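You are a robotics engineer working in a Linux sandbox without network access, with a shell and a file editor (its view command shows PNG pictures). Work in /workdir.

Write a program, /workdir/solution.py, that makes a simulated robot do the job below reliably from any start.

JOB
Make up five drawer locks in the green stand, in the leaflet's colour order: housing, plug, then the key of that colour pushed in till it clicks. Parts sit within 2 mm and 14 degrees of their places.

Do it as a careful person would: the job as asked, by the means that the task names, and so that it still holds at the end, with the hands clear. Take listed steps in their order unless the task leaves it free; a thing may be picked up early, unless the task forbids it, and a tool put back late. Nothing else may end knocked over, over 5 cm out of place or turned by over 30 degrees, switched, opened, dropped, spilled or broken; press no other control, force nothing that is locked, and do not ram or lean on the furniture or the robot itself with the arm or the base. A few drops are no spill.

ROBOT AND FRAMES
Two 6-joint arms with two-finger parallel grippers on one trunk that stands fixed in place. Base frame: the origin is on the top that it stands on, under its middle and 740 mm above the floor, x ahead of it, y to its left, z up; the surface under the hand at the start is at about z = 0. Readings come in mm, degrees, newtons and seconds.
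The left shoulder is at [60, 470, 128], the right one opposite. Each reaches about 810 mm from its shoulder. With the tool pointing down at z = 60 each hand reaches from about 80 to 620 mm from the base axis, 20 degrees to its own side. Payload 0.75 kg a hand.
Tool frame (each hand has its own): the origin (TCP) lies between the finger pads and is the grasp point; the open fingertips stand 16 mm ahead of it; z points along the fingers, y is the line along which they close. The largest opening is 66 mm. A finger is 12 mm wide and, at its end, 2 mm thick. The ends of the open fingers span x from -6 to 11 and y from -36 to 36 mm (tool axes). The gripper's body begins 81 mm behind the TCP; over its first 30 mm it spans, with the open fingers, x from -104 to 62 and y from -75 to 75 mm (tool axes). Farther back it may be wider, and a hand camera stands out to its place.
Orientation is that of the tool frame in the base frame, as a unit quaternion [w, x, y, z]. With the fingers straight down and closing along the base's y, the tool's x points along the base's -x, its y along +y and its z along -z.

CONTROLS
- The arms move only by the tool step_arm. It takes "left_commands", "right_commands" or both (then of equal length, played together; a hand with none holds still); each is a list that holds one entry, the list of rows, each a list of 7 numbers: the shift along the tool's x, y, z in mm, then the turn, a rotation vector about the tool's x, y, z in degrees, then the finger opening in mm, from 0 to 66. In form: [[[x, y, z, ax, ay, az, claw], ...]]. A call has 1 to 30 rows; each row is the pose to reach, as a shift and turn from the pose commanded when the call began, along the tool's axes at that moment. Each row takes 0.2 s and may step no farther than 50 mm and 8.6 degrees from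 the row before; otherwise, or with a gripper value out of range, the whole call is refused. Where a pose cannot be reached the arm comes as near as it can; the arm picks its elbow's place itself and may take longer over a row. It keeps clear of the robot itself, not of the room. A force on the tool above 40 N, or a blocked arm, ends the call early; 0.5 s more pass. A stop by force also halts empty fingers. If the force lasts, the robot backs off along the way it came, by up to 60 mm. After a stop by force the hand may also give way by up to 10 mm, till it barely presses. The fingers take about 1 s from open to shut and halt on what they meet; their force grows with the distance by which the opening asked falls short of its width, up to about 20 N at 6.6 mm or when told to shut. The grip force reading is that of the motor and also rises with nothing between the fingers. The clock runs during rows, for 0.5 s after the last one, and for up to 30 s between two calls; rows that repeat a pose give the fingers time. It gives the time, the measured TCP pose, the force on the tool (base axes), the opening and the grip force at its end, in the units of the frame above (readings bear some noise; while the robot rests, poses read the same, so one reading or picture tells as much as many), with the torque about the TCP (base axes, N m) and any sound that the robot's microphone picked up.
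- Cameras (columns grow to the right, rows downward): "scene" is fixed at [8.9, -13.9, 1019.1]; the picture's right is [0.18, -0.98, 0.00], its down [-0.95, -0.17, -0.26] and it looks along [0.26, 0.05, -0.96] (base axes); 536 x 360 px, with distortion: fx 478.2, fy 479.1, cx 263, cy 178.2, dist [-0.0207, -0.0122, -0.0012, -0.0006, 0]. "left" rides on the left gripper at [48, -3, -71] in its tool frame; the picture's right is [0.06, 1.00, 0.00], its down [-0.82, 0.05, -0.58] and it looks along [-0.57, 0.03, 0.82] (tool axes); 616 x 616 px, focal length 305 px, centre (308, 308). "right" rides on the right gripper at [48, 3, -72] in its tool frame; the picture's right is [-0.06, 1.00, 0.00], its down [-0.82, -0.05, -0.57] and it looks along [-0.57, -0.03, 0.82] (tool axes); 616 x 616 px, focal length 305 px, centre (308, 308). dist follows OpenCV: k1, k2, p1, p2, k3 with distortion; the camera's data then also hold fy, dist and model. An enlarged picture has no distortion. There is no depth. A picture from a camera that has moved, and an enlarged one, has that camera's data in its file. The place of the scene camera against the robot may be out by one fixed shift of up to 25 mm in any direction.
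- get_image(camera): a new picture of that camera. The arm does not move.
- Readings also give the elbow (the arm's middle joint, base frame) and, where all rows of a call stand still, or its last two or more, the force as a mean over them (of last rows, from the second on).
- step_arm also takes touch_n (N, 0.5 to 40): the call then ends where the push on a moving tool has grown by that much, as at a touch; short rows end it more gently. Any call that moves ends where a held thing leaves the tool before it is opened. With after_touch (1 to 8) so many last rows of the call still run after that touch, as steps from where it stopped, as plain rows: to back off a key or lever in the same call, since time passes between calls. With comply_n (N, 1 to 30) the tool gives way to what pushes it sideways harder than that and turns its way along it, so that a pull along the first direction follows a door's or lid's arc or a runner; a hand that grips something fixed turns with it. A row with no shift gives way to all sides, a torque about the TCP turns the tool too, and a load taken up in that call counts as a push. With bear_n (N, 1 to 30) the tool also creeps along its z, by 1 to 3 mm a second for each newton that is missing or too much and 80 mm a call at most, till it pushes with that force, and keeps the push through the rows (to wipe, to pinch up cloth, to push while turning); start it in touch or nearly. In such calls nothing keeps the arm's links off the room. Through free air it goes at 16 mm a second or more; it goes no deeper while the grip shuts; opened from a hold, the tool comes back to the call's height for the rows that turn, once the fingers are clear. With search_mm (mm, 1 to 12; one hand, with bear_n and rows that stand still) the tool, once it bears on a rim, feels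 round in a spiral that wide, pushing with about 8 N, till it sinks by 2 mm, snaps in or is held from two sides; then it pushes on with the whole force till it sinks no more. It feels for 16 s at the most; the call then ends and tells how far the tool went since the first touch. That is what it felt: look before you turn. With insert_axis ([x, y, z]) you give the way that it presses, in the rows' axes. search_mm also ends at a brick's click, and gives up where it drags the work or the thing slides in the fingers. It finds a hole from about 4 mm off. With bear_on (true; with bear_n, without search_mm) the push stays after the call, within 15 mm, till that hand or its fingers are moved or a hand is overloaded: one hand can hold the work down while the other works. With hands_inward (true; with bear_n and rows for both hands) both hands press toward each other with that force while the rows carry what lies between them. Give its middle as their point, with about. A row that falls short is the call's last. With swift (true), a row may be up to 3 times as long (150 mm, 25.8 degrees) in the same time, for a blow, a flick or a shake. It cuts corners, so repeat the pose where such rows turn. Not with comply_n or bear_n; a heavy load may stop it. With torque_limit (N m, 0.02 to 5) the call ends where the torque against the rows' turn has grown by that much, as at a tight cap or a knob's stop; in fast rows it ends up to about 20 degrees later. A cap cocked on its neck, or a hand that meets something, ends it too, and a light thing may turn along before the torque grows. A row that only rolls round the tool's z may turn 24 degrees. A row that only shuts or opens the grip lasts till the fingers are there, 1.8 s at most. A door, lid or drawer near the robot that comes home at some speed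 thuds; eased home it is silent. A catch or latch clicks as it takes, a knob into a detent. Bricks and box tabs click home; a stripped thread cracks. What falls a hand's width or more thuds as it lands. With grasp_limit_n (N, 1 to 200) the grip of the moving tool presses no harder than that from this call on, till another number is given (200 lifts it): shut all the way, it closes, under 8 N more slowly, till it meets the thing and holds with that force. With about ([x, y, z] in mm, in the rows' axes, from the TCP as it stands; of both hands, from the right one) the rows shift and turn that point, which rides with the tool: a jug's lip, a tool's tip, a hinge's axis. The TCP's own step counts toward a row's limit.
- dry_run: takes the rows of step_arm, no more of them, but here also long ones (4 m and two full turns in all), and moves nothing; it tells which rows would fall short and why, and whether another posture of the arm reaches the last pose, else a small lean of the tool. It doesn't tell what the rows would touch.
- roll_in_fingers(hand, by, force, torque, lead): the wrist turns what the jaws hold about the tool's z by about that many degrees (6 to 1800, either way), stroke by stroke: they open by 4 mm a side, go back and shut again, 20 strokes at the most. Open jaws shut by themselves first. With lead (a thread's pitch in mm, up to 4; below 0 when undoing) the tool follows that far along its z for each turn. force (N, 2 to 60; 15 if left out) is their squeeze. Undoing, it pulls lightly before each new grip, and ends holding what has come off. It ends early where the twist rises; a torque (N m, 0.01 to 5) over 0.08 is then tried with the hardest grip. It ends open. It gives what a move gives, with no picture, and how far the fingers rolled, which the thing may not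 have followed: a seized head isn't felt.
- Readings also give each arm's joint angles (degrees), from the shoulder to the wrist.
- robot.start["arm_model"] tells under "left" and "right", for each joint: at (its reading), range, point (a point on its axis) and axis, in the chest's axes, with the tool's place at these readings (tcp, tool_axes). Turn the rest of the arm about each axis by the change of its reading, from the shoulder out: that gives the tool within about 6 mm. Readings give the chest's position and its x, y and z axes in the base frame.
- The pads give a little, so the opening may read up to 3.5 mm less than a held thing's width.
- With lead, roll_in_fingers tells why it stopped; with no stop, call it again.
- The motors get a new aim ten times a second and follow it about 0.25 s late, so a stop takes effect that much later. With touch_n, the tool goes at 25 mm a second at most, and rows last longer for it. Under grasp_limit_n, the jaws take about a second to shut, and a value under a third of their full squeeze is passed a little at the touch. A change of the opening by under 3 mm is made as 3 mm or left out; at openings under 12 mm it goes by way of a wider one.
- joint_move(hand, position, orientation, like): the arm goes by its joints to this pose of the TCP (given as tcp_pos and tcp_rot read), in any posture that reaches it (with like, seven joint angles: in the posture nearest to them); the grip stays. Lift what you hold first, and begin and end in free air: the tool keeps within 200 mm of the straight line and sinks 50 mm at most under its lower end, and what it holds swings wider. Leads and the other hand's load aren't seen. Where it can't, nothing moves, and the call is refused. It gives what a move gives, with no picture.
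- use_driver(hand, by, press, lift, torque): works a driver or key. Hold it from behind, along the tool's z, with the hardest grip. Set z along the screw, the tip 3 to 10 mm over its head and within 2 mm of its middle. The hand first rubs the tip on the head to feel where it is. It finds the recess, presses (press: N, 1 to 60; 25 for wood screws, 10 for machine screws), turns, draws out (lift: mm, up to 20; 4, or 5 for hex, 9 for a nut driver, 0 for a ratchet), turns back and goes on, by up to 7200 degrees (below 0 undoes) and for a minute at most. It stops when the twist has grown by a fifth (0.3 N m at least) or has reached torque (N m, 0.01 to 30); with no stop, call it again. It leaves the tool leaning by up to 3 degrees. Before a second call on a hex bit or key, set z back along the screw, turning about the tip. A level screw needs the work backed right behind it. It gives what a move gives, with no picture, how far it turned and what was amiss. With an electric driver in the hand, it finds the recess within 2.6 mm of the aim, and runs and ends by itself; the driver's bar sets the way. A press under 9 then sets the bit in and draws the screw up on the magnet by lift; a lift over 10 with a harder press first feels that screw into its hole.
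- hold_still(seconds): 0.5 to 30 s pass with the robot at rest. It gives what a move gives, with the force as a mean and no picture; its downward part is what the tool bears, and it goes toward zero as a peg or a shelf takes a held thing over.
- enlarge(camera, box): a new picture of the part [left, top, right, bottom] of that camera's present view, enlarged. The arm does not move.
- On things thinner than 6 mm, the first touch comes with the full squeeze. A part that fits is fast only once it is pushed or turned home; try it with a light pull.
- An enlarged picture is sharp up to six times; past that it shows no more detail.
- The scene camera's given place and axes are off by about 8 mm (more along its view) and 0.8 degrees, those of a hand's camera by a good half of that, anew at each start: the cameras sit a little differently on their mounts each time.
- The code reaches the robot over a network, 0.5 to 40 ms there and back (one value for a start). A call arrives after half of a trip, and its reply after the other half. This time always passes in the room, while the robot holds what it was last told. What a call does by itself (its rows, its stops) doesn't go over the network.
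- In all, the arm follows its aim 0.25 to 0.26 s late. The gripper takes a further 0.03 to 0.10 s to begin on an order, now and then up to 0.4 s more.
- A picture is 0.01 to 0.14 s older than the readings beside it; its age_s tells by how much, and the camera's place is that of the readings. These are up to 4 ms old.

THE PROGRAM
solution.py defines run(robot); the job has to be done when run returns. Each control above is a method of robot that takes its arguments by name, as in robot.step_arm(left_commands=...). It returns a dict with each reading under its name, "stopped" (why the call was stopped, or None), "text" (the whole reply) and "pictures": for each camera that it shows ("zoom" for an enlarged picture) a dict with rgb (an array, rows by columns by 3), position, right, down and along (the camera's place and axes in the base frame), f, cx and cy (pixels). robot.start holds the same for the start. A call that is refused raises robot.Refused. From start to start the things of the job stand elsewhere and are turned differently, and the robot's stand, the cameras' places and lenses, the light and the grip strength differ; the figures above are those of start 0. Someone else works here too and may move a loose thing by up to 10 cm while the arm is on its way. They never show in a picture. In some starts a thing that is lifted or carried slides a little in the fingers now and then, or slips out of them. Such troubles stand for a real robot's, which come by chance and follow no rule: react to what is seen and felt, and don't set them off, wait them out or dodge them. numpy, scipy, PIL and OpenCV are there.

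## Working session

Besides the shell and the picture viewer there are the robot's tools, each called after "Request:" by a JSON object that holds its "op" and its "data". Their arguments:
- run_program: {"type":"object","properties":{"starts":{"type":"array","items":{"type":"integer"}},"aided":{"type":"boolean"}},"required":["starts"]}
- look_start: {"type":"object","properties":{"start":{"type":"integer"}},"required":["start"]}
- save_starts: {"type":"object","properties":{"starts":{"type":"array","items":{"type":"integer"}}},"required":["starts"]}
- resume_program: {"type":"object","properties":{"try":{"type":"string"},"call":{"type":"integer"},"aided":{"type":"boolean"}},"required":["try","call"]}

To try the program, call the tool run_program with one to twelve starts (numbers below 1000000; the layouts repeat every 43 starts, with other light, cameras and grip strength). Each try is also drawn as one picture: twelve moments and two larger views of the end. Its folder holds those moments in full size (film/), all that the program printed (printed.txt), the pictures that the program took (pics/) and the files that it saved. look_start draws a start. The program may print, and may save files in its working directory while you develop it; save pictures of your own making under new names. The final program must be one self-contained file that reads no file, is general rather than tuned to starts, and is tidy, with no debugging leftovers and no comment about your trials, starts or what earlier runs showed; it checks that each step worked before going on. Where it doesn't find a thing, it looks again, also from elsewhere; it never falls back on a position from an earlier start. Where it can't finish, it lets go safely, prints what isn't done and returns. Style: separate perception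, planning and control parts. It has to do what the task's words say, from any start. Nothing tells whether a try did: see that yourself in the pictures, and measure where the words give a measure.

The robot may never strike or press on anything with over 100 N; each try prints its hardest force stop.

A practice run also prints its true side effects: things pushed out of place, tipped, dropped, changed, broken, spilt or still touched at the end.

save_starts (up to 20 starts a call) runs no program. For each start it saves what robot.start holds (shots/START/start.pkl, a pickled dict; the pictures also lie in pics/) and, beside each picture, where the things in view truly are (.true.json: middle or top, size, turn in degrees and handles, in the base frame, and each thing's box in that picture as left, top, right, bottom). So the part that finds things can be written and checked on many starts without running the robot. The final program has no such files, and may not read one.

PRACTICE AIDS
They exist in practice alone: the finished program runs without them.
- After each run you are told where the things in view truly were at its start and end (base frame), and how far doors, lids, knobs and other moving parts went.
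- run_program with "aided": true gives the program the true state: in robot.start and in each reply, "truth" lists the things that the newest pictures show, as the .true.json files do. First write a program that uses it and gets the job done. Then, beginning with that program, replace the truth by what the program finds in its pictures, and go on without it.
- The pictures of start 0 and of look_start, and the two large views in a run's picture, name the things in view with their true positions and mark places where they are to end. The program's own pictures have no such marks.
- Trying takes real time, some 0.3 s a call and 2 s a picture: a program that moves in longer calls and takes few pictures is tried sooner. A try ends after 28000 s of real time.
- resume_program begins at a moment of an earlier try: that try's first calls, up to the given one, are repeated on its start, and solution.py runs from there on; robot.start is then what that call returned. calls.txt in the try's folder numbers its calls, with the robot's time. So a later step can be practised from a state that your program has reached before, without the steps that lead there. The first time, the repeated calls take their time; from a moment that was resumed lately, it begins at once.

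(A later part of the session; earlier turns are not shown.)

```bash
cd /workdir; cat dev/src/27_kinds.py dev/src/30_calib.py dev/src/35_find.py; cat dev/tl.py dev/pv.py dev/ed.py
```

```text
# ---------------------------------------------------------------- perception: kinds of parts and the state of the table


class Kind:
    """What is known of one kind of part.

    rests are its poses on a level support at the origin, by name; drums fill it, as radius, top and bottom;
    width is what the fingers hold, pads are the depths under its top at which they may hold it;
    seat is the height of its top over the stand when it is home, entry how far it then reaches into what takes it,
    and lead the depth past which it can no longer catch on the rim.
    """

    def __init__(self, name, model, drums, width, pads, rests, seat, entry, lead):
        self.name, self.model, self.drums, self.width, self.pads = name, model, drums, width, pads
        self.rests, self.seat, self.entry, self.lead = rests, seat, entry, lead
        self.length = -drums[-1][2]
        self.middle = -EZ * self.length / 2

    def hull(self, margin=0.0):
        if self is KEY:
            return np.array([(x * (BOW_HALF_THICK + margin), y * (r + margin), z) for x in (1, -1) for y in (1, -1)
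                             for r, top, bottom in self.drums for z in (top + margin, bottom - margin)])
        return np.vstack([ring(r + margin, z, 16)[:, :3] for r, top, bottom in self.drums for z in (top + margin, bottom - margin)])

    def solids(self, pose):
        return [block(pose, (-BOW_HALF_THICK, -r, bottom), (BOW_HALF_THICK, r, top)) if self is KEY else
                Solid(pose * Pose((0, 0, (top + bottom) / 2)), (0, 0, (top - bottom) / 2), r) for r, top, bottom in self.drums]


def lying(length, height, slope, roll):
    """A part on its side, with its middle at that height and its top toward +x."""
    return Pose((0, 0, height), about(EY, 90.0 - slope) @ about(EZ, roll)) * Pose((0, 0, length / 2))


HOUSING = Kind("housing", housing_model, [(FLANGE_RADIUS, 0, -FLANGE_THICK), (HOUSING_RADIUS, -FLANGE_THICK, -HOUSING_LENGTH)],
               2 * FLANGE_RADIUS, (1.7, 12.0, 19.0),
               {"standing": [Pose((0, 0, HOUSING_LENGTH))], "inverted": [Pose(R=DOWN)],
                "lying": [lying(HOUSING_LENGTH, 10.0, 8, 0), lying(HOUSING_LENGTH, 10.5, 5, 60), lying(HOUSING_LENGTH, 10.5, 5, 120)]},
               FLANGE_THICK, HOUSING_LENGTH - FLANGE_THICK, 4.5)
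PLUG = Kind("plug", plug_model, [(CAP_RADIUS, 0, -PLUG_BODY_END), (3.8, -PLUG_BODY_END, -PLUG_LENGTH)],
            2 * CAP_RADIUS, (1.7, 14.0, 24.0),
            {"standing": [upright(0, 0, PLUG_LENGTH, yaw) for yaw in (0, 180)], "inverted": [Pose(R=DOWN)],
             "lying": [lying(PLUG_LENGTH, 6.7 + 0.7 * (roll % 180 > 0), 3 * (roll % 180 == 0), roll) for roll in (0, 90, 180, 270)]},
            HOUSING.seat + CAP_THICK, PLUG_LENGTH - CAP_THICK, 10.5)
KEY = Kind("key", key_model, [(BOW_HALF_WIDTH, 0, -BOW_END), (BLADE[2][0], -BOW_END, -KEY_LENGTH)],
           2 * BOW_HALF_WIDTH, (10.0,),
           {"standing": [Pose((0, 0, KEY_HOLDER_TOP))], "lying": [lying(KEY_LENGTH, BOW_HALF_THICK, 0, 0)]},
           PLUG.seat + KEY_SHOULDER, KEY_LENGTH - KEY_SHOULDER, 5.5)
KINDS = (HOUSING, PLUG, KEY)


class Part:
    """A part as it was seen: misfits tell how unlike each colour it looked, support how sure the find is; lock is where it sticks."""

    def __init__(self, kind, pose, misfits=None, support=1.0, lock=None):
        self.kind, self.pose, self.support, self.lock = kind, pose, support, lock
        self.misfits = misfits or dict.fromkeys(COLOURS, 0.0)
        self.colour = lock.colour if lock else None

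    @property
    def middle(self):
        return self.pose(self.kind.middle)

    @property
    def standing(self):
        return slant(self.pose.R[:, 2]) < 30


class Lock:
    """One of the stand's five places; parts holds the poses, in the stand's frame, of what is home there."""

    def __init__(self, index, colour):
        self.index, self.colour, self.parts, self.clicked = index, colour, {}, False

    def seat(self, kind):
        """Where a part of this kind belongs, in the stand's frame."""
        if kind is HOUSING:
            return Pose((HOLE_X[self.index], 0, kind.seat))
        under = self.parts[KINDS[KINDS.index(kind) - 1]]
        return upright(*under.p[:2], kind.seat, under.yaw)


class World:
    """Where the things on the table are."""

    def __init__(self, bases):
        self.stand, self.leaflet = None, None
        self.boards, self.parts, self.locks = [], [], []
        self.robot = [Solid(Pose((0, 0, 400)), (0, 0, 400), 25), Solid(Pose((0, 0, 15)), (0, 0, 15), 58)]
        for x, y, _ in bases:
            self.robot += [Solid(Pose((x, y, 10)), (0, 0, 10), 103), Solid(Pose((x, y, 60)), (0, 0, 60), 58)]

    def furniture(self):
        if self.leaflet is None:
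            solids = [block(upright(360, -70, 0, -90) * LEAFLET_LEAN, (-330, 0, -200), (330, LEAFLET_HEIGHT, 0))]
        else:
            solids = [block(self.leaflet, (-LEAFLET_HALF_WIDTH, -3, -170), (LEAFLET_HALF_WIDTH, LEAFLET_HEIGHT, 0))]
        return self.robot + solids

    def supports(self):
        """The stand and the boards, filled down to the table."""
        solids = [block(board, (-BOARD_HALF_LENGTH, -BOARD_HALF_WIDTH, -board.p[2]), (BOARD_HALF_LENGTH, BOARD_HALF_WIDTH, 0))
                  for board in self.boards]
        if self.stand is not None:
            solids += [block(self.stand, (-x, -STAND_HALF_WIDTH, -STAND_TOP), (x, STAND_HALF_WIDTH, top))
                       for x, top in ((STAND_HALF_LENGTH, 0), (STAND_FOOT_END, STAND_FOOT + 3 - STAND_TOP))]
        return solids

    def seated(self):
        return [Part(kind, self.stand * pose, lock=lock) for lock in self.locks for kind, pose in lock.parts.items()]

    def solids(self, without=None):
        parts = [part for part in self.parts + self.seated() if part is not without]
        return self.furniture() + self.supports() + [solid for part in parts for solid in part.kind.solids(part.pose)]

    def floors(self, point, margin):
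        """Heights of the supports within a margin of a point, seen from above; the table unless they cover it well."""
        gaps = [(solid.top, Solid(solid.pose, [*solid.half[:2], 1e3]).distance(point[None])[0]) for solid in self.supports()]
        heights = [height for height, gap in gaps if gap < margin]
        return heights if any(gap < -margin for _, gap in gaps) else heights + [0.0]

# ---------------------------------------------------------------- perception: calibration


def find_eye(views, widths):
    """The hand camera's true place in the tool frame, from pictures of the fingers, or None."""
    sights = [(view, finger_model(width)) for view, width in zip(views, widths)]
    steps = np.arange(-14, 14.1, 1.75)
    shifts = np.stack(np.meshgrid(steps, steps, steps), -1).reshape(-1, 3)
    scores = sum(slide_scores(view, model(None)[::3], shifts, 1.2 * view.scale(16 * EZ)) for view, model in sights)
    fit = fit_edges(sights, Pose(shifts[scores.argmax()]), [4, 4, 4, 0.3, 0.3, 0.3], [3, 2, 1.5, 1, 0.6, 0.4], Pose())
    return fit.pose.inv() * views[0].camera if fit.score > 0.6 else None


def search_stand(view, guess, span):
    """Looks for the empty stand within span mm of a guess, with a camera whose own pose is still rough."""
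    sight = unit(guess.p - view.camera.p)
    rough = [guess.nudged(np.r_[farther * sight, 0, 0, yaw]) for farther in (-22, 0, 22) for yaw in (-8, -4, 0, 4, 8)]
    edges = stand_model(7.0)(guess.inv()(view.camera.p))
    poses = hunt(view, edges, *spread_out(rough, square_grid(span, 6.0)), [5, 14, 6, 2.5], [6, 6, 5, 4, 4, 3, 2], crowd=3000)
    fits = [fit_edges([(view, stand_model())], pose, [15, 15, 15, 4, 4, 4], [5, 4, 3, 2, 1.5, 1]) for pose in poses]
    return max(fits, key=lambda fit: fit.evidence)


class Sighting:
    """The stand as one picture shows it: its pose in the camera's frame, and the weight of that."""

    def __init__(self, arm, view, fit):
        self.arm, self.q, self.view = arm, arm.q.copy(), view
        self.take(fit)

    def take(self, fit):
        lever = np.eye(6)
        lever[:3, 3:] = np.radians(np.cross(np.eye(3), fit.pose.p - self.view.camera.p)).T
        noise = 9 * np.linalg.inv(fit.information) + lever @ np.diag([0.4] * 3 + [0.1] * 3) ** 2 @ lever.T
        self.seen, self.weight, self.score = self.view.camera.inv() * fit.pose, np.linalg.inv(noise), fit.score


class Calibration:
    """The stand's place and the errors of the joint readings, from all sightings of the stand so far."""

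    def __init__(self, arms):
        self.arms = arms
        self.sightings = []
        self.state = np.zeros(3 + 9 * len(arms))
        self.spread = np.r_[1e3, 1e3, 1e2, np.tile([2.0, 1.5, 1.5, 2.5, 2.0, 2.5, 0.3, 0.3, 0.3], len(arms))]

    @property
    def stand(self):
        return upright(self.state[0], self.state[1], STAND_TOP, self.state[2])

    def add(self, arm, view, fit):
        if not self.sightings:
            self.state[:3] = *fit.pose.p[:2], fit.pose.yaw
        self.sightings.append(Sighting(arm, view, fit))
        for doubt in (1e5, 1e3, 60, 60):
            self.improve(doubt)

    def revise(self):
        """Fits the pictures again, beginning at the stand's place as all of them together tell it."""
        for sighting in self.sightings:
            arm, view = sighting.arm, sighting.view
            view.camera = arm.chain.pose(sighting.q + arm.offset) * arm.eye.pose
            sighting.take(fit_edges([(view, stand_model())], self.stand, [3, 3, 3, 1, 1, 1], [3, 2, 1.5, 1, 0.7]))
            view.forget()
        for _ in range(3):
            self.improve(60)

    def improve(self, doubt):
        """One least-squares step; sightings whose squared error is well over doubt count for little."""
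        stiffness = 1 / (self.spread ** 2 + 0.3 * self.state ** 2)
        lhs, rhs = np.diag(stiffness), -stiffness * self.state
        for sighting in self.sightings:
            arm, first = sighting.arm, 3 + 9 * self.arms.index(sighting.arm)
            tool, axes, points = arm.chain.links(sighting.q + self.state[first:first + 6])
            stand = tool * arm.eye.twisted(self.state[first + 6:first + 9]) * sighting.seen
            axes, points = np.vstack([axes, tool.R.T]), np.vstack([points, np.tile(tool(FINGERTIP), (3, 1))])
            jac = np.zeros((6, len(self.state)))
            jac[[0, 1, 5], [0, 1, 2]] = -1
            jac[:, first:first + 9] = np.vstack([np.radians(np.cross(axes, stand.p - points)).T, axes.T])
            error = stand.minus(self.stand)
            trusted = sighting.weight / (1 + error @ sighting.weight @ error / doubt)
            lhs, rhs = lhs + jac.T @ trusted @ jac, rhs - jac.T @ trusted @ error
        self.state = self.state + np.linalg.solve(lhs, rhs)
        for k, arm in enumerate(self.arms):
            arm.offset, arm.eye.twist = np.split(self.state[3 + 9 * k:12 + 9 * k], [6])


class Eye:
    """A hand camera's place in the tool frame: as the robot gives it, and as it was measured."""

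    def __init__(self, given):
        self.given = self.measured = given
        self.twist = np.zeros(3)

    def twisted(self, twist):
        return Pose(FINGERTIP, turn(twist)) * self.measured.shifted(-FINGERTIP)

    @property
    def pose(self):
        return self.twisted(self.twist)



# ---------------------------------------------------------------- perception: finding things

# Each colour's hue, how far that may stray, and its least saturation.
HUES = {"red": (3, 20, 0.28), "yellow": (47, 16, 0.35), "green": (128, 50, 0.2), "blue": (213, 35, 0.33)}
LEAST_SUPPORT, FIRM_SUPPORT, WORST_MISFIT, SEAT_TOLERANCE = 0.3, 0.42, 1.5, 2.0


def colour_misfits(rgb):
    """How far a colour is from each of COLOURS; under 1 is a match."""
    hue, saturation, _ = cv2.cvtColor(np.float32([[rgb]]), cv2.COLOR_RGB2HSV)[0, 0]
    misfits = {name: max(abs(wrap(hue - own)) / stray, least / max(saturation, 0.01)) for name, (own, stray, least) in HUES.items()}
    return {**misfits, "white": saturation / 0.24}


def misfits_of(view, kind, pose):
    """How unlike each colour a plug's cap or a key's bow looks, on the faces that mirror least of the table."""
    if kind is HOUSING:
        return dict.fromkeys(COLOURS, 0.0)
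    eye = pose.inv()(view.camera.p)
    if kind is PLUG:
        out = ring(1.0, 0, 36)[:, :3]
        points = np.vstack([6.0 * out, CAP_RADIUS * out - 2.4 * EZ])
        normals = np.vstack([0 * out + EZ, out])
    else:
        y, z = (a.ravel() for a in np.meshgrid(np.linspace(-7, 7, 6), np.linspace(-9, -17, 6)))
        points = np.vstack([np.c_[0 * y + np.sign(eye[0]) * BOW_HALF_THICK, y, z], np.c_[0 * y, y, 0 * y]])
        normals = np.repeat([np.sign(eye[0]) * EX, EZ], len(y), 0)
    uv = view.project(pose(points))
    seen = view.shows(uv) & (normals @ unit(eye) > 0.25)
    upward = seen & (normals @ pose.R[2] > 0.5)
    seen = upward if upward.sum() >= 5 else seen
    return colour_misfits(np.median(sample(view.rgb, uv[seen]), 0)) if seen.sum() >= 5 else dict.fromkeys(COLOURS, 9.0)


def find_leaflet(view):
    """The leaflet's pose, or None."""
    rough = [upright(490, -70, 0, yaw) * LEAFLET_LEAN for yaw in np.arange(-106, -73, 2.5)]
    shifts = level_grid(np.arange(-150, 151, 8.0), np.arange(-200, 201, 8.0))
    poses = hunt(view, leaflet_model(10.0)(None), *spread_out(rough, shifts), [6, 6, 0.7, 1.5], [9, 7, 5, 3])
    fit = max((fit_edges([(view, leaflet_model())], pose, [10, 10, 3, 1, 1, 3], [8, 6, 4, 3, 2]) for pose in poses), key=lambda fit: fit.evidence)
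    return fit.pose if fit.score > 0.5 and fit.count > 80 else None


def read_leaflet(view, leaflet):
    """The colours from hole 1 to hole 5, as the leaflet draws them from above; None if they aren't clear."""
    edges = rectangle(*LEAFLET_BAR_HALF, 0, 2.0, dark=1)
    bar = fit_edges([(view, lambda eye: edges)], leaflet * LEAFLET_BAR, [8, 8, 8, 1, 1, 1], [10, 7, 5, 3, 2, 1])
    misfits = []
    for x in LEAFLET_SCALE * HOLE_X:
        uv = view.project(bar.pose(square_grid(1.8, 0.6) + x * EX))
        if not view.shows(uv).all():
            return None
        misfits.append([colour_misfits(sample(view.rgb, uv).mean(0))[colour] for colour in COLOURS])
    holes, colours = linear_sum_assignment(misfits)
    return [COLOURS[k] for k in colours] if bar.score > 0.6 and np.array(misfits)[holes, colours].max() < WORST_MISFIT else None


def find_boards(views):
    """The wooden boards: found by their colour in a map of the table, then fitted by their edges."""
    xs, ys = np.arange(-60, 620, 3.0), np.arange(-620, 640, 3.0)
    cells = level_grid(xs, ys) + 20 * EZ
    warmth, weight = np.zeros(len(cells)), np.zeros(len(cells))
    for view in views:
        uv = view.project(cells)
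        seen = view.shows(uv) & (view.depth(cells) > 50)
        tone = np.log(sample(view.rgb, uv[seen]) + 20.0) if seen.any() else np.zeros((0, 3))
        steep = unit(view.camera.p - cells[seen])[:, 2] ** 6
        warmth[seen] += steep * (tone[:, 0] - tone[:, 2])
        weight[seen] += steep
< truncated lines 296-313 >
...get()
    evidence = np.reshape([[fit.evidence for fit in fits] for fits in found], (-1, len(BOARD_HEIGHTS)))
    fits = [(found[k][j], BOARD_HEIGHTS[j]) for k, j in zip(*linear_sum_assignment(-evidence))]
    return [upright(*fit.pose.p[:2], height, fit.pose.yaw) for fit, height in fits if fit.score > 0.3]


def busy_spots(view, world):
    """Pixels round which edges run every way and aren't those of the stand or a board: likely parts, with their strength."""
    scale = view.scale(view.on_level(view.size / 2, 15))
    gx, gy = (cv2.Sobel(view.tone(1.0), cv2.CV_32F, *axis) / 4 for axis in ((1, 0), (0, 1)))
    xx, xy, yy = ((a * b).mean(-1) for a, b in ((gx, gx), (gx, gy), (gy, gy)))
    known = view.hidden.copy()
    for pose, model in [(world.stand, stand_model(1.0))] + [(board, board_model(board.p[2], 1.0)) for board in world.boards]:
        uv = view.project(pose(model(pose.inv()(view.camera.p))[:, :3]))
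        u, v = uv[view.shows(uv, 0)].astype(int).T
        known[v, u] = 1
    known = cv2.dilate(known, cv2.getStructuringElement(cv2.MORPH_ELLIPSE, (2 * int(2.0 * scale) + 1,) * 2))
    size = xx + yy
    weight = (known == 0) * size / (size ** 2 + 0.07 ** 4)
    xx, xy, yy = (cv2.GaussianBlur(np.float32(weight * a), (0, 0), 7 * scale) for a in (xx, xy, yy))
    busy = (xx + yy) / 2 - np.hypot((xx - yy) / 2, xy)
    peaks = (busy == cv2.dilate(busy, np.ones((2 * int(8 * scale) + 1,) * 2, np.uint8))) & (busy > 0.06)
    return [(busy[v, u], np.array([u, v]) + 0.5) for v, u in zip(*np.nonzero(peaks))]


def mark_of(kind):
    """The middle of what shows best of a part."""
    return -BOW_END / 2 * EZ if kind is KEY else kind.middle


def rated(view, kind, pose, seated):
    """The part at a pose, with what a view says of it; of a housing, whose body mirrors the table, the bore counts most."""
    eye = pose.inv()(view.camera.p)
    edges = kind.model(seated=seated)(eye)
    support = support_of(view, placed(edges, pose), pose(mark_of(kind) * (kind is KEY or not seated)))
    if kind is HOUSING and abs(unit(eye)[2]) > 0.55:
        bore = notched_bore(0 if eye[2] > 0 else -HOUSING_LENGTH, 0.7, 0)
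        support = (support + support_of(view, placed(bore, pose), pose(bore[:, :3].mean(0)))) / 2
    return Part(kind, pose, misfits_of(view, kind, pose), support)


def floors_for(view, uv, world, height):
    """The supports on which a thing may rest whose mark shows at a pixel, that high above them."""
    return [floor for floor in {0.0, *(solid.top for solid in world.supports())} if floor in world.floors(view.on_level(uv, floor + height), 11)]


def identify(view, uv, world):
    """The loose part that a view shows near a pixel, or None."""
    shifts, rough = square_grid(12.0, 2.0), []
    for kind in KINDS:
        for name, rests in kind.rests.items():
            in_holder = kind is KEY and name == "standing"
            mark = rests[0](mark_of(kind))
            coarse = kind.model(2.0, seated=in_holder)
            if in_holder and BOARD_HEIGHTS[2] not in world.floors(view.on_level(uv, mark[2]), 11):
                continue
            for floor in [0.0] if in_holder else floors_for(view, uv, world, mark[2]):
                centre, found = view.on_level(uv, floor + mark[2]), []
                for yaw in np.arange(0, 360 if name == "lying" else 180, 15.0):
                    base = upright(*centre[:2], floor, yaw) * Pose(-mark * [1, 1, 0])
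                    pose = base * rests[0]
                    edges = coarse(pose.inv()(view.camera.p))
                    scores = match(view, edges, *spread_out([pose], shifts), 1.5 * view.scale(centre))
                    found.append((scores.max() * len(edges), base.shifted(shifts[scores.argmax()])))
                for _, base in sorted(found, key=lambda pair: -pair[0])[:3 if name == "lying" else 2]:
                    fit = fit_edges([(view, coarse)], base * rests[0], [3, 3, 1, 2, 2, 8], [2.5, 1.7, 1.2])
                    rough.append((fit.evidence, kind, in_holder, mark[2], [fit.pose * rests[0].inv() * rest for rest in rests]))
    options = []
    for _, kind, in_holder, height, poses in sorted(rough, key=lambda entry: -entry[0])[:7]:
        model = kind.model(seated=in_holder)
        fit = max((fit_edges([(view, model)], pose, [2, 2, 1.5, 2, 2, 5], [1.5, 1.2, 1, 0.8, 0.6]) for pose in poses), key=lambda fit: fit.evidence)
        part, mark = rated(view, kind, fit.pose, in_holder), fit.pose(mark_of(kind))
        floors = [0.0] if in_holder else floors_for(view, view.project(mark), world, height)
        if floors and part.support > LEAST_SUPPORT and min(part.misfits.values()) < WORST_MISFIT:
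            floor = min(floors, key=lambda floor: abs(floor + height - mark[2]))
            part.pose = fit.pose.shifted(view.on_level(view.project(mark), floor + height) - mark)
            note(dz=mark[2] - floor - height, kind=kind.name, support=part.support)  #DBG
            options.append((fit.evidence * part.support, part))
    return max(options, key=lambda option: option[0], default=(0, None))[1]


def find_parts(views, world, expected=()):
    """The loose parts in some views; it looks first where parts are expected."""
    spots, found = [], []
    slots = [board((k * POCKET_PITCH, 0, 16)) for board in world.boards if board.p[2] == BOARD_HEIGHTS[2] for k in range(-2, 3)]
    for view in views:
        spots += [(2 - k / 100, view, view.project(part.pose(mark_of(part.kind)))) for k, part in enumerate(expected)]
        for strength, uv in busy_spots(view, world) + [(0.04, view.project(slot)) for slot in slots]:
            point = view.on_level(uv, 20)
            off_table = min(solid.distance(point[None])[0] for solid in world.furniture()) < 0 or not -40 < point[0] < 620 or abs(point[1]) > 640
            if not off_table:
                whole = view.shows(uv + 17 * view.scale(point) * ring(1, 0, 12)[:, :2]).mean()
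                spots.append((strength * whole ** 3 * unit(view.camera.p - point)[2], view, uv))
        view.forget()
    fitted = world.seated() + [part for part in world.parts if part.lock]
    for _, view, uv in sorted(spots, key=lambda spot: -spot[0]):
        if not view.shows(uv) or any(covers(view, part, uv) for part in fitted + found if part.support > FIRM_SUPPORT):
            continue
        part = identify(view, uv, world)
        view.forget()
        note(spot=(_, view.on_level(uv, 20), part and (part.kind.name, part.middle, part.support)))  #DBG
        if part and all(part.support > rival.support for rival in fitted + found if clash(part, rival)):
            found = [other for other in found if not clash(part, other)] + [part]
    return found


def clash(part, other):
    """Whether two finds are too close together to be two things."""
    return np.linalg.norm(part.pose(mark_of(part.kind)) - other.pose(mark_of(other.kind))) < 13


def covers(view, part, uv):
    """Whether a part's outline in a view takes in a pixel."""
    hull = cv2.convexHull(np.float32(view.project(part.pose(part.kind.hull(2.0)))))
    return cv2.pointPolygonTest(hull, tuple(map(float, uv)), False) >= 0


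def sort_out(parts, world, fresh=()):
    """Those finds that best make up what is still to be fitted, each plug and key with a colour of its own."""
    kept = []
    for kind in KINDS:
        found = [part for part in parts if part.kind is kind]
        colours = [lock.colour for lock in world.locks if kind not in lock.parts]
        misfits = np.reshape([[part.misfits[colour] for colour in colours] for part in found], (len(found), len(colours)))
        trust = np.array([part.support + (part in fresh and part.support > FIRM_SUPPORT) for part in found])
        for k, j in zip(*linear_sum_assignment(np.clip(misfits, 0.7, 3) - 0.5 * trust[:, None])):
            if misfits[k, j] < WORST_MISFIT:
                found[k].colour = colours[j]
                kept.append(found[k])
    return kept + [part for part in parts if part.kind is HOUSING and part.support > FIRM_SUPPORT and part not in kept]


def locate(view, kind, guess, slack, seated=False):
    """Fits a part that lies within some slack of a guess: mm across the line of sight and along it, degrees of tilt and turn."""
    across, along, tilt, spin = slack
    model, coarse = kind.model(seated=seated), kind.model(2.0, seated=seated)
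    random = np.random.default_rng(0)
    steps = random.normal(size=(2500, 3)) * across + random.normal(size=(2500, 1)) * along * unit(guess.p - view.camera.p)
    turns = guess.R @ turn(random.normal(size=(2500, 3)) * [tilt, tilt, spin])
    starts = hunt(view, coarse(guess.inv()(view.camera.p)), guess.p + steps, turns, [0.8, along / 2, tilt / 2, spin / 2], [1.2, 0.9, 0.6], 3, 800)
    loose = np.r_[[max(across, along)] * 3, tilt, tilt, spin]
    fits = [fit_edges([(view, model)], start, loose, [1, 0.7, 0.5, 0.35, 0.3], guess) for start in starts]
    fits.append(fit_edges([(view, model)], guess, loose, [2.5, 2, 1.5, 1, 0.7, 0.5, 0.35, 0.3]))
    return max(fits, key=lambda fit: fit.evidence)


def find_held(view, tool, kind, held):
    """The pose in the tool frame of a part that may have slid or pivoted between the pads since it was held thus; or None."""
    fit = locate(view, kind, tool * held, (1.0, 1.5, 3, 5))
    if fit.score < 0.58:
        pads = Pose(FINGERTIP - PAD_DEPTH * EZ)
        guesses = [tool * pads * Pose(R=about(EY, lean)) * pads.inv() * held for lean in range(-45, 46, 15)]
        other = max((locate(view, kind, guess, (2.0, 2.5, 6, 8)) for guess in guesses), key=lambda fit: fit.evidence)
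        fit = other if other.evidence > 1.1 * fit.evidence else fit
    note(held=tool.inv() * fit.pose, kind=kind.name, guess=held, score=fit.score, count=fit.count)  #DBG
    return tool.inv() * fit.pose if fit.score > 0.4 and fit.count > 40 else None


def refit(view, model, guess, slack):
    """A large thing's pose, known to within a slack in mm, as a close view tells it; None if too little of it shows."""
    edges = model(guess.inv()(view.camera.p))
    fits = [fit_edges([(view, lambda eye: edges)], guess.shifted(shift), [slack, slack, 2, 0.5, 0.5, 1], [2.5, 2, 1.5, 1, 0.7, 0.5], guess)
            for shift in square_grid(slack, slack)]
    fit = max(fits, key=lambda fit: fit.evidence)
    note(refit=fit.pose, guess=guess, score=fit.score, count=fit.count)  #DBG
    return fit.pose if fit.score > 0.4 and fit.count > 50 else None


def find_in_lock(view, stand, lock, kind):
    """The pose in the stand's frame of a lock's part, home or stuck on its way there; None if it isn't there."""
    seat = stand * lock.seat(kind)
    fits = [locate(view, kind, seat, (0.7, 1.5, 2, 5), seated=True)]
    if fits[0].score < 0.6:
        fits += [locate(view, kind, seat.shifted(height * EZ), (1.5, 2.5, 5, 8), seated=True) for height in np.arange(3, kind.entry + 3, 5)]
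    fit = max(fits, key=lambda fit: fit.evidence)
    part, pose = rated(view, kind, fit.pose, True), stand.inv() * fit.pose
    note(seated=pose, kind=kind.name, off=pose.minus(lock.seat(kind)), score=fit.score, support=part.support, misfit=part.misfits[lock.colour])  #DBG
    if part.support < LEAST_SUPPORT or part.misfits[lock.colour] > WORST_MISFIT or np.hypot(pose.p[0] - HOLE_X[lock.index], pose.p[1]) > 10:
        return None
    if pose.p[2] < kind.seat + SEAT_TOLERANCE:
        return stand.inv() * Pose(view.on_level(view.project(fit.pose.p), seat.p[2]), seat.R @ about(EZ, (seat.inv() * fit.pose).yaw))
    return pose

from an import *
R=Run(sys.argv[1]); lo=int(sys.argv[2]) if len(sys.argv)>2 else 0; hi=int(sys.argv[3]) if len(sys.argv)>3 else 10**9; V='-v' in sys.argv
f=lambda a:'('+' '.join('%.1f'%x for x in np.ravel(a))+')'; line=''; call=0; t=0
for i,(n,kw,r) in enumerate(R.log):
    if n not in('note','start'): call+=1; t=r.get('time_s',t)
    if not lo<=i<=hi: continue
    s=None
    if r.get('stopped'): s='STOP '+r['stopped'][:60]
    if r.get('heard'): s='<%s>'%r['heard']
    if n=='note':
        if 'pick' in kw: s='\n%d c%d t%d PICK %s %s c%.0f %s lean%.0f'%(i,call,t,kw['kind'],kw['side'][0],kw['cost'],f(kw['part'].p),slant(-kw['pick'].R[:,2]))
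        elif 'inspected' in kw: s='saw['+' '.join('%s%s%.0f/%.0f'%(k[0],(c or '-')[0],100*su,np.linalg.norm(p.p-kw['inspected'].p)) for k,c,p,su in kw['found'])+']'
        elif 'second' in kw: s='2nd%.0f%s'%(100*kw['score'],f(kw['shift']))
        elif 'grasp' in kw: s='g'+f(kw['grasp'][:3])
        elif 'held' in kw: s='H%.0f'%(100*kw['score'])+(f(kw['held'].minus(kw['guess'])) if V or np.abs(kw['held'].minus(kw['guess'])).max()>3 else '')
        elif 'place' in kw: s='%s c%.0f'%('SEAT' if kw['is_seat'] else 'REST'+f(kw['place'].p),kw['cost'])
        elif 'refit' in kw: s='S%.0f'%(100*kw['score'])+(f(kw['refit'].minus(kw['guess'])[:3]) if V else '')
        elif 'peck' in kw: s='peck%.1f%s'%(kw['depth'],f(kw['peck'][:2]))
        elif 'driven' in kw: s='drv%.1f'%kw['driven'][2]
        elif 'down' in kw: s='down'+f(kw['down'][:3])
        elif 'seated' in kw: s='IN%.0f/%.0f%s'%(100*kw['score'],100*kw['support'],f(kw['off'][[0,1,2,5]]))
        elif 'mishap' in kw: s='\n%d !!%s'%(i,kw['mishap'])
        elif 'surveyed' in kw: s='\n%d SURVEY %d parts %d boards'%(i,len(kw['surveyed']),len(kw['boards']))
        elif 'creep' in kw and V: s='\n   cr%s F%s sh%.1f'%(f(kw['creep'][:3]),f(kw['force']),kw['short'])
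    if s: print(s,end=' ')
print()
# show the pictures before given note indices with the fitted models
from an import *
R=Run(sys.argv[1]); ims=[]; ids=[int(a) for a in sys.argv[2:] if a.isdigit()]
for i in ids:
    v=R.view(i); im=np.clip(v.rgb[:,:,::-1]*1.3,0,255).astype(np.uint8); im[v.hidden>0]//=2
    j=i
    while 'cam' not in R.log[j][1]: j-=1
    j+=1; kind=None
    for k in range(j,0,-1):
        if R.log[k][0]=='note' and 'pick' in R.log[k][1]: kind=KN[R.log[k][1]['kind']]; break
    def dr(kind,p,seated=False,col=(0,255,255)):
        if '-n' not in sys.argv: draw(v,placed(kind.model(1.5,seated=seated)(p.inv()(v.camera.p)),p),im,col)
    st=None
    while j<len(R.log) and R.log[j][0]=='note':
        kw=R.log[j][1]; j+=1
        if 'found' in kw:
            for k,c,p,s in kw['found']: dr(KN[k],p)
            dr(kind,kw['inspected'],col=(255,0,255))
        if 'second' in kw: dr(kind,kw['second'])
        if 'held' in kw: dr(kind,v.tool*kw['held'])
        if 'refit' in kw and abs(kw['refit'].p[2]-44)<6: st=kw['refit']; draw(v,placed(stand_model()(st.inv()(v.camera.p)),st),im,(255,255,0))
        if 'seated' in kw and st: dr(KN[kw['kind']],st*kw['seated'],True)
    cv2.putText(im,str(i),(5,25),0,.8,(0,0,255),2); ims.append(im)
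mont(ims,min(len(ims),3 if len(ims)!=4 else 2) if len(ims)<7 else 4,'view/m1.png',.8 if len(ims)<7 else .65)
def sub(f,a,b,cnt=1):
    f='dev/src/'+f+'.py'; s=open(f).read(); assert a in s,(f,a); open(f,'w').write(s.replace(a,b,cnt))
def between(f,a,b,new):
    f='dev/src/'+f+'.py'; s=open(f).read(); i=s.index(a); j=s.index(b,i) if b else len(s); open(f,'w').write(s[:i]+new+s[j:])
```

```bash
cd /workdir; export OMP_NUM_THREADS=1 OPENBLAS_NUM_THREADS=1; sed -n 78,104p dev/src/35_find.py; cat dev/an.py; python3 dev/tl.py 019_start8 | cut -c1-330 | head -60
```

```text
        out = np.maximum(x - BOARD_HALF_LENGTH, y - BOARD_HALF_WIDTH).reshape(77, 77)
        scores.append(cv2.filter2D(wood, -1, np.float32(1.0 * (out < 0) - 0.7 * ((out > 0) & (out < 12))) / (out < 0).sum()).ravel())
    best, which, found = np.max(scores, 0), np.argmax(scores, 0), []
    while len(found) <= len(BOARD_HEIGHTS) and best.max() > 0.3:
        k = best.argmax()
        near = [view for view in views if view.shows(view.project(cells[k] + np.outer([-80, 0, 80], about(EZ, yaws[which[k]])[:, 0]))).any()]
        found.append([fit_edges([(view, board_model(height)) for view in near], upright(*cells[k, :2], height, yaws[which[k]]),
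                                [8, 8, 0.7, 0.2, 0.2, 3], [10, 8, 6, 4, 3, 2, 1.5]) for height in BOARD_HEIGHTS])
        note(board=(best.max(), [round(f.evidence) for f in found[-1]]))  #DBG
        best[block(upright(*cells[k], yaws[which[k]]), (-150, -38, -50), (150, 38, 50)).distance(cells) < 0] = 0
        for view in near:
            view.forget()
    evidence = np.reshape([[fit.evidence for fit in fits] for fits in found], (-1, len(BOARD_HEIGHTS)))
    fits = [(found[k][j], BOARD_HEIGHTS[j]) for k, j in zip(*linear_sum_assignment(-evidence))]
    return [upright(*fit.pose.p[:2], height, fit.pose.yaw) for fit, height in fits if fit.score > 0.3]


def busy_spots(view, world):
    """Pixels round which edges run every way and aren't those of the stand or a board: likely parts, with their strength."""
    scale = view.scale(view.on_level(view.size / 2, 15))
    gx, gy = (cv2.Sobel(view.tone(1.0), cv2.CV_32F, *axis) / 4 for axis in ((1, 0), (0, 1)))
    xx, xy, yy = ((a * b).mean(-1) for a, b in ((gx, gx), (gx, gy), (gy, gy)))
    known = view.hidden.copy()
    for pose, model in [(world.stand, stand_model(1.0))] + [(board, board_model(board.p[2], 1.0)) for board in world.boards]:
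        uv = view.project(pose(model(pose.inv()(view.camera.p))[:, :3]))
        u, v = uv[view.shows(uv, 0)].astype(int).T
        known[v, u] = 1
from tools import *
import pickle,time
def unplain(x):
    if isinstance(x,tuple) and len(x)==3 and isinstance(x[0],str) and x[0]=='POSE': return Pose(x[1],x[2])
    if isinstance(x,(list,tuple)): return type(x)(unplain(a) for a in x)
    if isinstance(x,dict): return {k:unplain(a) for k,a in x.items()}
    return x
KN={k.name:k for k in KINDS}
def mk(n,p,c,sc):
    P=Part(KN[n],p,None,sc); P.colour=c; return P
class Run:
    def __init__(s,d):
        s.d=d if d.startswith('runs') else 'runs/'+d; s.log=[(n,unplain(kw),r) for n,kw,r in lg.load(s.d)]; s.start=int(s.d.split('start')[1])
    def notes(s,key): return [(i,kw) for i,(n,kw,r) in enumerate(s.log) if n=='note' and key in kw]
    def view(s,i):
        while not (s.log[i][0]=='note' and 'cam' in s.log[i][1]): i-=1
        kw=s.log[i][1]; v=vw(list(s.log[i-1][2]['pictures'].values())[0]); v.camera=kw['cam']; tool=kw['tool']; v.tool=tool
        for side in (1,-1):
            for c in (FINGER_CORNERS,FINGER_ROOT): v.hide(tool(finger_points(c,kw['width'],side)))
        m=2*int(0.25*v.scale(tool(FINGERTIP)))+3; v.hidden=cv2.dilate(v.hidden,np.ones((m,m),np.uint8)); return v
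    def truth(s):
        T={}
        L=[t for n,kw,r in s.log for t in r.get('truth',[])]
        if not L:
            for k in (s.start%43,s.start%43+43):
                for f in glob.glob('shots/%d/pics/*.true.json'%k): L+=json.load(open(f))['things']
        for t in L: T.setdefault((t['name'],tuple(np.round(np.array(t['centre'])/8))),t)
        return list(T.values())
    def survey(s,k=0):
        W=World([(60,470,0),(60,-470,0)]); i,kw=s.notes('surveyed')[k]; W.stand=kw['stand']; W.boards=kw['boards']; l=s.notes('leaflet')[-1][1]; W.leaflet=l['leaflet']
        W.locks=[Lock(j,c) for j,c in enumerate(l['order'])]
        lo=s.notes('surveyed')[k-1][0] if k else 0
        V=[s.view(j) for j,_ in s.notes('tile') if lo<j<i]
        for v in V: v.hide(W.leaflet(rectangle(LEAFLET_HALF_WIDTH + 4, LEAFLET_HEIGHT / 2, 0, 30)[:, :3] + EY * (LEAFLET_HEIGHT / 2 - 3)))
        return W,V,[(mk(n,p,c,sc),Fit(p,sc,ct)) for n,c,p,sc,ct in kw['surveyed']]
def name_of(p): return 'drawer lock housing' if p.kind is HOUSING else p.colour+('-capped plug' if p.kind is PLUG else ' key')
def compare(found,T,verbose=True):
    T=[t for t in T if 'housing' in t['name'] or 'capped' in t['name'] or t['name'].endswith(' key')]; used=set(); out=[]; good=[]
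    for p,f in found:
        c=[(np.linalg.norm(p.middle-t['centre']),j) for j,t in enumerate(T) if t['name']==name_of(p)]
        d,j=min(c) if c else (99,-1)
        if d<12 and j not in used and p.standing==(T[j]['tilt']<20): used.add(j); good.append((f.score,f.evidence,d,p.kind.name[0]+('' if p.standing else '_')))
        else: out.append('FALSE %s %s %s tilt%.0f s%.2f e%.0f'%(p.kind.name,p.colour,p.middle.round(),slant(p.pose.R[:,2]),f.score,f.evidence))
    out+=['MISS %s %s t%d'%(t['name'],t['centre'],t['tilt']) for j,t in enumerate(T) if j not in used]
    return ' '.join('%s%.0f/%.0f'%(k,100*s,e) for s,e,d,k in sorted(good)[:15])+' maxd %.1f'%max([g[2] for g in good]+[0]),out
def show(V,found,W,sc=0.45,cols=6,spots=False):
    ims=[]
    for v in V:
        im=np.clip(v.rgb[:,:,::-1]*1.25,0,255).astype(np.uint8); n=0
        for p,f in found:
            if v.shows(v.project(p.middle)): n+=1; im=draw(v,placed(p.kind.model(1.5)(p.pose.inv()(v.camera.p)),p.pose),im)
        for b in W.boards: im=draw(v,placed(board_model(b.p[2])(b.inv()(v.camera.p)),b),im,(255,255,0))
        if spots:
            for s,uv in busy_spots(v,W): n+=1; cv2.circle(im,tuple(uv.astype(int)),8,(0,0,255),2); cv2.putText(im,'%.0f'%(s*1000),tuple(uv.astype(int)+12),0,1,(0,0,255),2)
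            v.forget()
        if n: ims.append(im)
    mont(ims,cols,'view/m1.png',sc)
if __name__=='__main__':
    R=Run(sys.argv[1]); W,V,F=R.survey(); g,o=compare(F,R.truth()); print(g); print('\n'.join(o))
    print([kw['first'] for i,kw in R.notes('first')],R.notes('calibrated')[0][1],[kw['board'] for i,kw in R.notes('board')],len(R.notes('spot')))
    show(V,F,W,0.5,6,True)

248 SURVEY 15 parts 3 boards 
249 c79 t102 PICK housing l c43 (450.9 337.6 24.0) lean5 saw[hg84/1] 
260 c81 t133 PICK housing l c32 (451.0 338.6 24.0) lean0 2nd68(0.2 -0.1 0.7) g(2.0 0.3 0.5) H53 SEAT c42 H72 S66 H76 S68 peck8.2(-0.0 -0.3) drv6.2 S71 IN76/81(-0.0 -0.0 0.2 0.6) 
323 c114 t169 PICK housing l c45 (208.0 125.8 24.0) lean1 S89 saw[hb82/2] 
336 c116 t174 PICK housing l c32 (210.0 126.5 24.0) lean0 2nd71(-0.0 -0.1 0.1) g(0.2 0.8 -1.9) H57 SEAT c45 H71 S73 H74 S75 peck5.1(-0.3 0.5) drv5.9 S75 IN74/77(-0.0 0.0 -0.0 -0.3) 
389 c142 t206 PICK housing l c60 (446.4 41.5 24.0) lean20 saw[hw87/2 hr33/68] 
406 c144 t211 PICK housing l c49 (446.6 43.3 24.0) lean20 2nd75(0.1 0.4 0.5) g(0.1 -0.5 -1.3) H74 SEAT c57 H79 S80 H77 S80 peck5.6(0.2 -0.1) drv5.6 S73 IN78/86(-0.0 0.3 -0.1 -0.1) 
464 c173 t243 PICK housing r c54 (276.2 -88.9 24.0) lean0 S62 saw[hr73/2] 
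481 c177 t257 PICK housing r c44 (277.9 -89.4 24.0) lean1 2nd55(-0.1 -0.1 -0.0) g(1.2 0.7 0.9) H48 SEAT c44 H52 S66 H59(-0.0 -0.0 -0.5 -1.6 5.1 0.5) S66 peck-0.2(0.4 0.9) H60(-0.3 -0.0 0.0 -0.2 5.4 0.3) S67 peck6.6(-1.5 0.1) drv8.0 S63 IN65/75(0.2 0.1 0.4 -1.1) 
561 c219 t306 PICK housing r c43 (392.8 0.5 24.0) lean0 saw[hy73/1] 
571 c221 t313 PICK housing r c34 (392.4 1.2 24.0) lean1 2nd60(-0.2 0.2 0.9) g(0.3 0.9 -0.4) H41 SEAT c43 H60 S58 H66 S58 peck5.2(0.2 0.0) drv6.9 S60 IN63/75(0.0 -0.0 -0.3 0.4) 
639 c255 t349 PICK plug l c44 (360.8 53.8 33.0) lean0 S66 saw[pg71/1] 
651 c258 t357 PICK plug l c36 (361.2 55.1 33.0) lean1 2nd62(0.4 0.2 -0.8) g(0.8 0.3 -2.4) H63 SEAT c48 H63 S69 H68 S70 peck11.5(0.3 0.1) drv8.1 S59 IN87/89(0.4 0.4 -1.1 -1.5) 
721 c293 t394 PICK plug l c131 (248.4 -38.7 7.9) lean44 S82 saw[pb69/4] 
732 c295 t402 PICK plug l c134 (251.4 -37.2 6.6) lean41 2nd63(-0.1 -0.2 0.1) g(10.5 3.7 -0.3) H58(-3.0 0.1 4.1 1.0 5.1 0.1) REST(170.0 -180.0 33.0) c111 H57 down(-1.1 -1.5 -1.6) 
772 c318 t434 PICK plug r c38 (169.0 -181.5 33.1) lean1 saw[pb62/1] 
781 c321 t443 PICK plug r c27 (168.2 -181.0 33.0) lean1 2nd56(-0.1 0.1 -1.2) g(0.2 -0.1 -0.9) H53 SEAT c41 H60 S55 H57 S52 peck11.5(0.0 0.0) drv4.3 S55 IN71/77(0.1 0.5 -2.1 -0.6) 
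847 c355 t479 PICK plug r c40 (258.3 26.1 33.0) lean0 S62 saw[pw61/0 pr65/44] 
859 c357 t482 PICK plug r c58 (258.1 26.4 33.0) lean10 S64 saw[pw67/1 pr71/45] 
876 c359 t488 PICK plug l cinf (258.2 25.1 33.0) lean90 
881 !!no grasp fits a plug 
1014 SURVEY 6 parts 3 boards 
1015 c400 t518 PICK plug r c40 (258.7 25.1 33.0) lean0 S62 saw[pw62/1 pr67/44] 
1029 c403 t540 PICK plug r c56 (258.2 26.2 33.0) lean10 S64 saw[pw62/1 pr72/45] 
1043 c405 t545 PICK plug r c39 (258.0 25.2 33.0) lean10 2nd52(0.0 -0.2 0.6) g(-0.6 -0.7 -1.8) H54 SEAT c47 H50 S63 H57 S65 peck11.6(0.4 0.4) drv8.7 S53 IN52/57(0.3 -0.9 0.9 -3.7) 
1107 c437 t579 PICK plug r c40 (224.2 -3.0 33.0) lean1 saw[pr70/0] 
1116 c439 t583 PICK plug r c27 (224.5 -3.2 33.0) lean1 2nd57(0.2 -0.1 -0.5) g(0.0 -0.6 -3.5) H61 SEAT c43 H58 S51 H59 S50 peck12.2(-0.0 -0.1) drv8.2 S53 IN71/77(0.1 0.8 -2.1 -0.1) 
1180 c471 t618 PICK plug l c86 (243.4 371.5 33.0) lean35 saw[py68/4] 
1192 c474 t626 PICK plug l c74 (243.0 375.1 33.0) lean34 2nd64(0.2 0.4 -0.2) g(-0.1 0.0 0.0) H69 SEAT c77 H66 S81 H69 S78 peck-3.6(-0.4 0.2) H64 S71 peck11.1(0.7 0.2) drv8.8 S67 IN82/86(0.8 0.2 -0.8 3.4) 
1268 c512 t669 PICK key r c6 (288.9 -335.4 59.0) lean1 S77 saw[kg77/1 kr76/36 kw79/36] 
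1290 c515 t680 PICK key r c-4 (289.5 -335.2 59.0) lean2 2nd66(0.1 -0.0 -1.8) g(0.5 -0.6 -1.1) H75 SEAT c3 H67 S51 H67 S48 peck1.3(-0.6 0.5) H64 S50 peck6.9(0.0 0.5) <snap> drv-1.1 S51 IN69/74(-1.2 -0.2 -2.4 -1.2) 
1493 SURVEY 4 parts 3 boards 
1494 c598 t756 PICK key r c4 (319.7 -437.4 59.0) lean1 S78 saw[p-43/57 p-33/42] 
1514 !!a key is no longer where it was seen 
1649 SURVEY 4 parts 3 boards 
1650 c642 t806 PICK key r c3 (318.3 -438.5 59.0) lean2 S78 saw[kb80/1 ky85/37] 
1666 c645 t830 PICK key r c-8 (319.2 -437.4 59.0) lean1 2nd64(0.4 -0.8 -0.7) g(-0.5 -0.7 -1.4) H58 SEAT c2 H66 S45 H62 S48 peck1.2(0.6 -0.1) H59 S48 peck1.3(-0.5 0.4) H66 S50 peck0.3(0.1 -0.4) H68 S54 peck6.2(0.3 0.3) <snap> drv-0.8 S54 IN69/74(-0.6 -0.0 -0.9 0.0) 
1791 c711 t901 PICK key r c3 (298.8 -369.0 59.0) lean1 S77 saw[kw79/1 ky81/37] 
1803 c713 t905 PICK key r c-8 (298.5 -370.1 59.0) lean1 2nd61(0.3 0.3 -0.6) g(-0.0 0.8 -0.9) H69 SEAT c1 H64 S50 H66 S51 peck7.8(-0.1 -0.3) <snap> drv0.0 S46 IN69/68(0.1 -0.0 0.3 -0.3) 
1867 c744 t938 PICK key r c4 (279.2 -299.5 59.0) lean2 S76 saw[p-33/56] 
1897 !!a key is no longer where it was seen 
2009 SURVEY 1 parts 3 boards 
2010 c787 t974 PICK key r c3 (279.6 -301.0 59.0) lean1 S76 saw[p-40/26 p-47/55] 
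2035 !!a key is no longer where it was seen 
2148 SURVEY 2 parts 3 boards 
2149 c831 t1027 PICK key r c4 (281.2 -299.2 59.0) lean2 S77 saw[p-41/26 p-41/56] 
2176 !!a key is no longer where it was seen 
2308 SURVEY 2 parts 3 boards 
2309 c875 t1084 PICK key r c3 (280.3 -299.2 59.0) lean1 S77 saw[kr73/1] 
2323 c878 t1121 PICK key r c-8 (280.2 -300.4 59.0) lean1 2nd66(-0.0 0.8 -1.8) g(0.2 -1.7 -0.5) H77 SEAT c2 H67 S49 H68 S48 peck1.4(0.3 -0.1) H66 S50 peck6.4(-0.8 0.6) <snap> drv-1.2 S49 IN74/76(-0.2 0.1 -0.2 0.2) 
2424 c930 t1173 PICK key r c6 (309.4 -403.5 59.0) lean3 S80 saw[p-53/25] 
2442 !!a key is no longer where it was seen 
2551 SURVEY 0 parts 3 boards 
2666 SURVEY 1 parts 3 boards 
2667 c1010 t1254 PICK key r c4 (309.7 -403.0 59.0) lean1 S75 saw[ky80/2] 
2681 c1012 t1276 PICK key r c-6 (308.5 -404.7 59.0) lean2 2nd66(-0.1 0.2 -1.4) g(-0.1 0.4 -1.6) H80 SEAT c3 H64 S56 H68 S57 peck0.8(0.4 -0.4) H59 S56 peck6.1(0.3 0.4) <snap> drv0.3 S49 IN72/75(-0.5 -0.2 -0.7 -0.4) S51 IN64/73(-0.0 1.5 -2.1 -0.6) S58 IN65/70(0.0 1.0 -0.2 0.5) S52 IN63/56(0.1 2.1 -0.9 0.3) S47 IN69/77(0.1 2.7 -3.1
```

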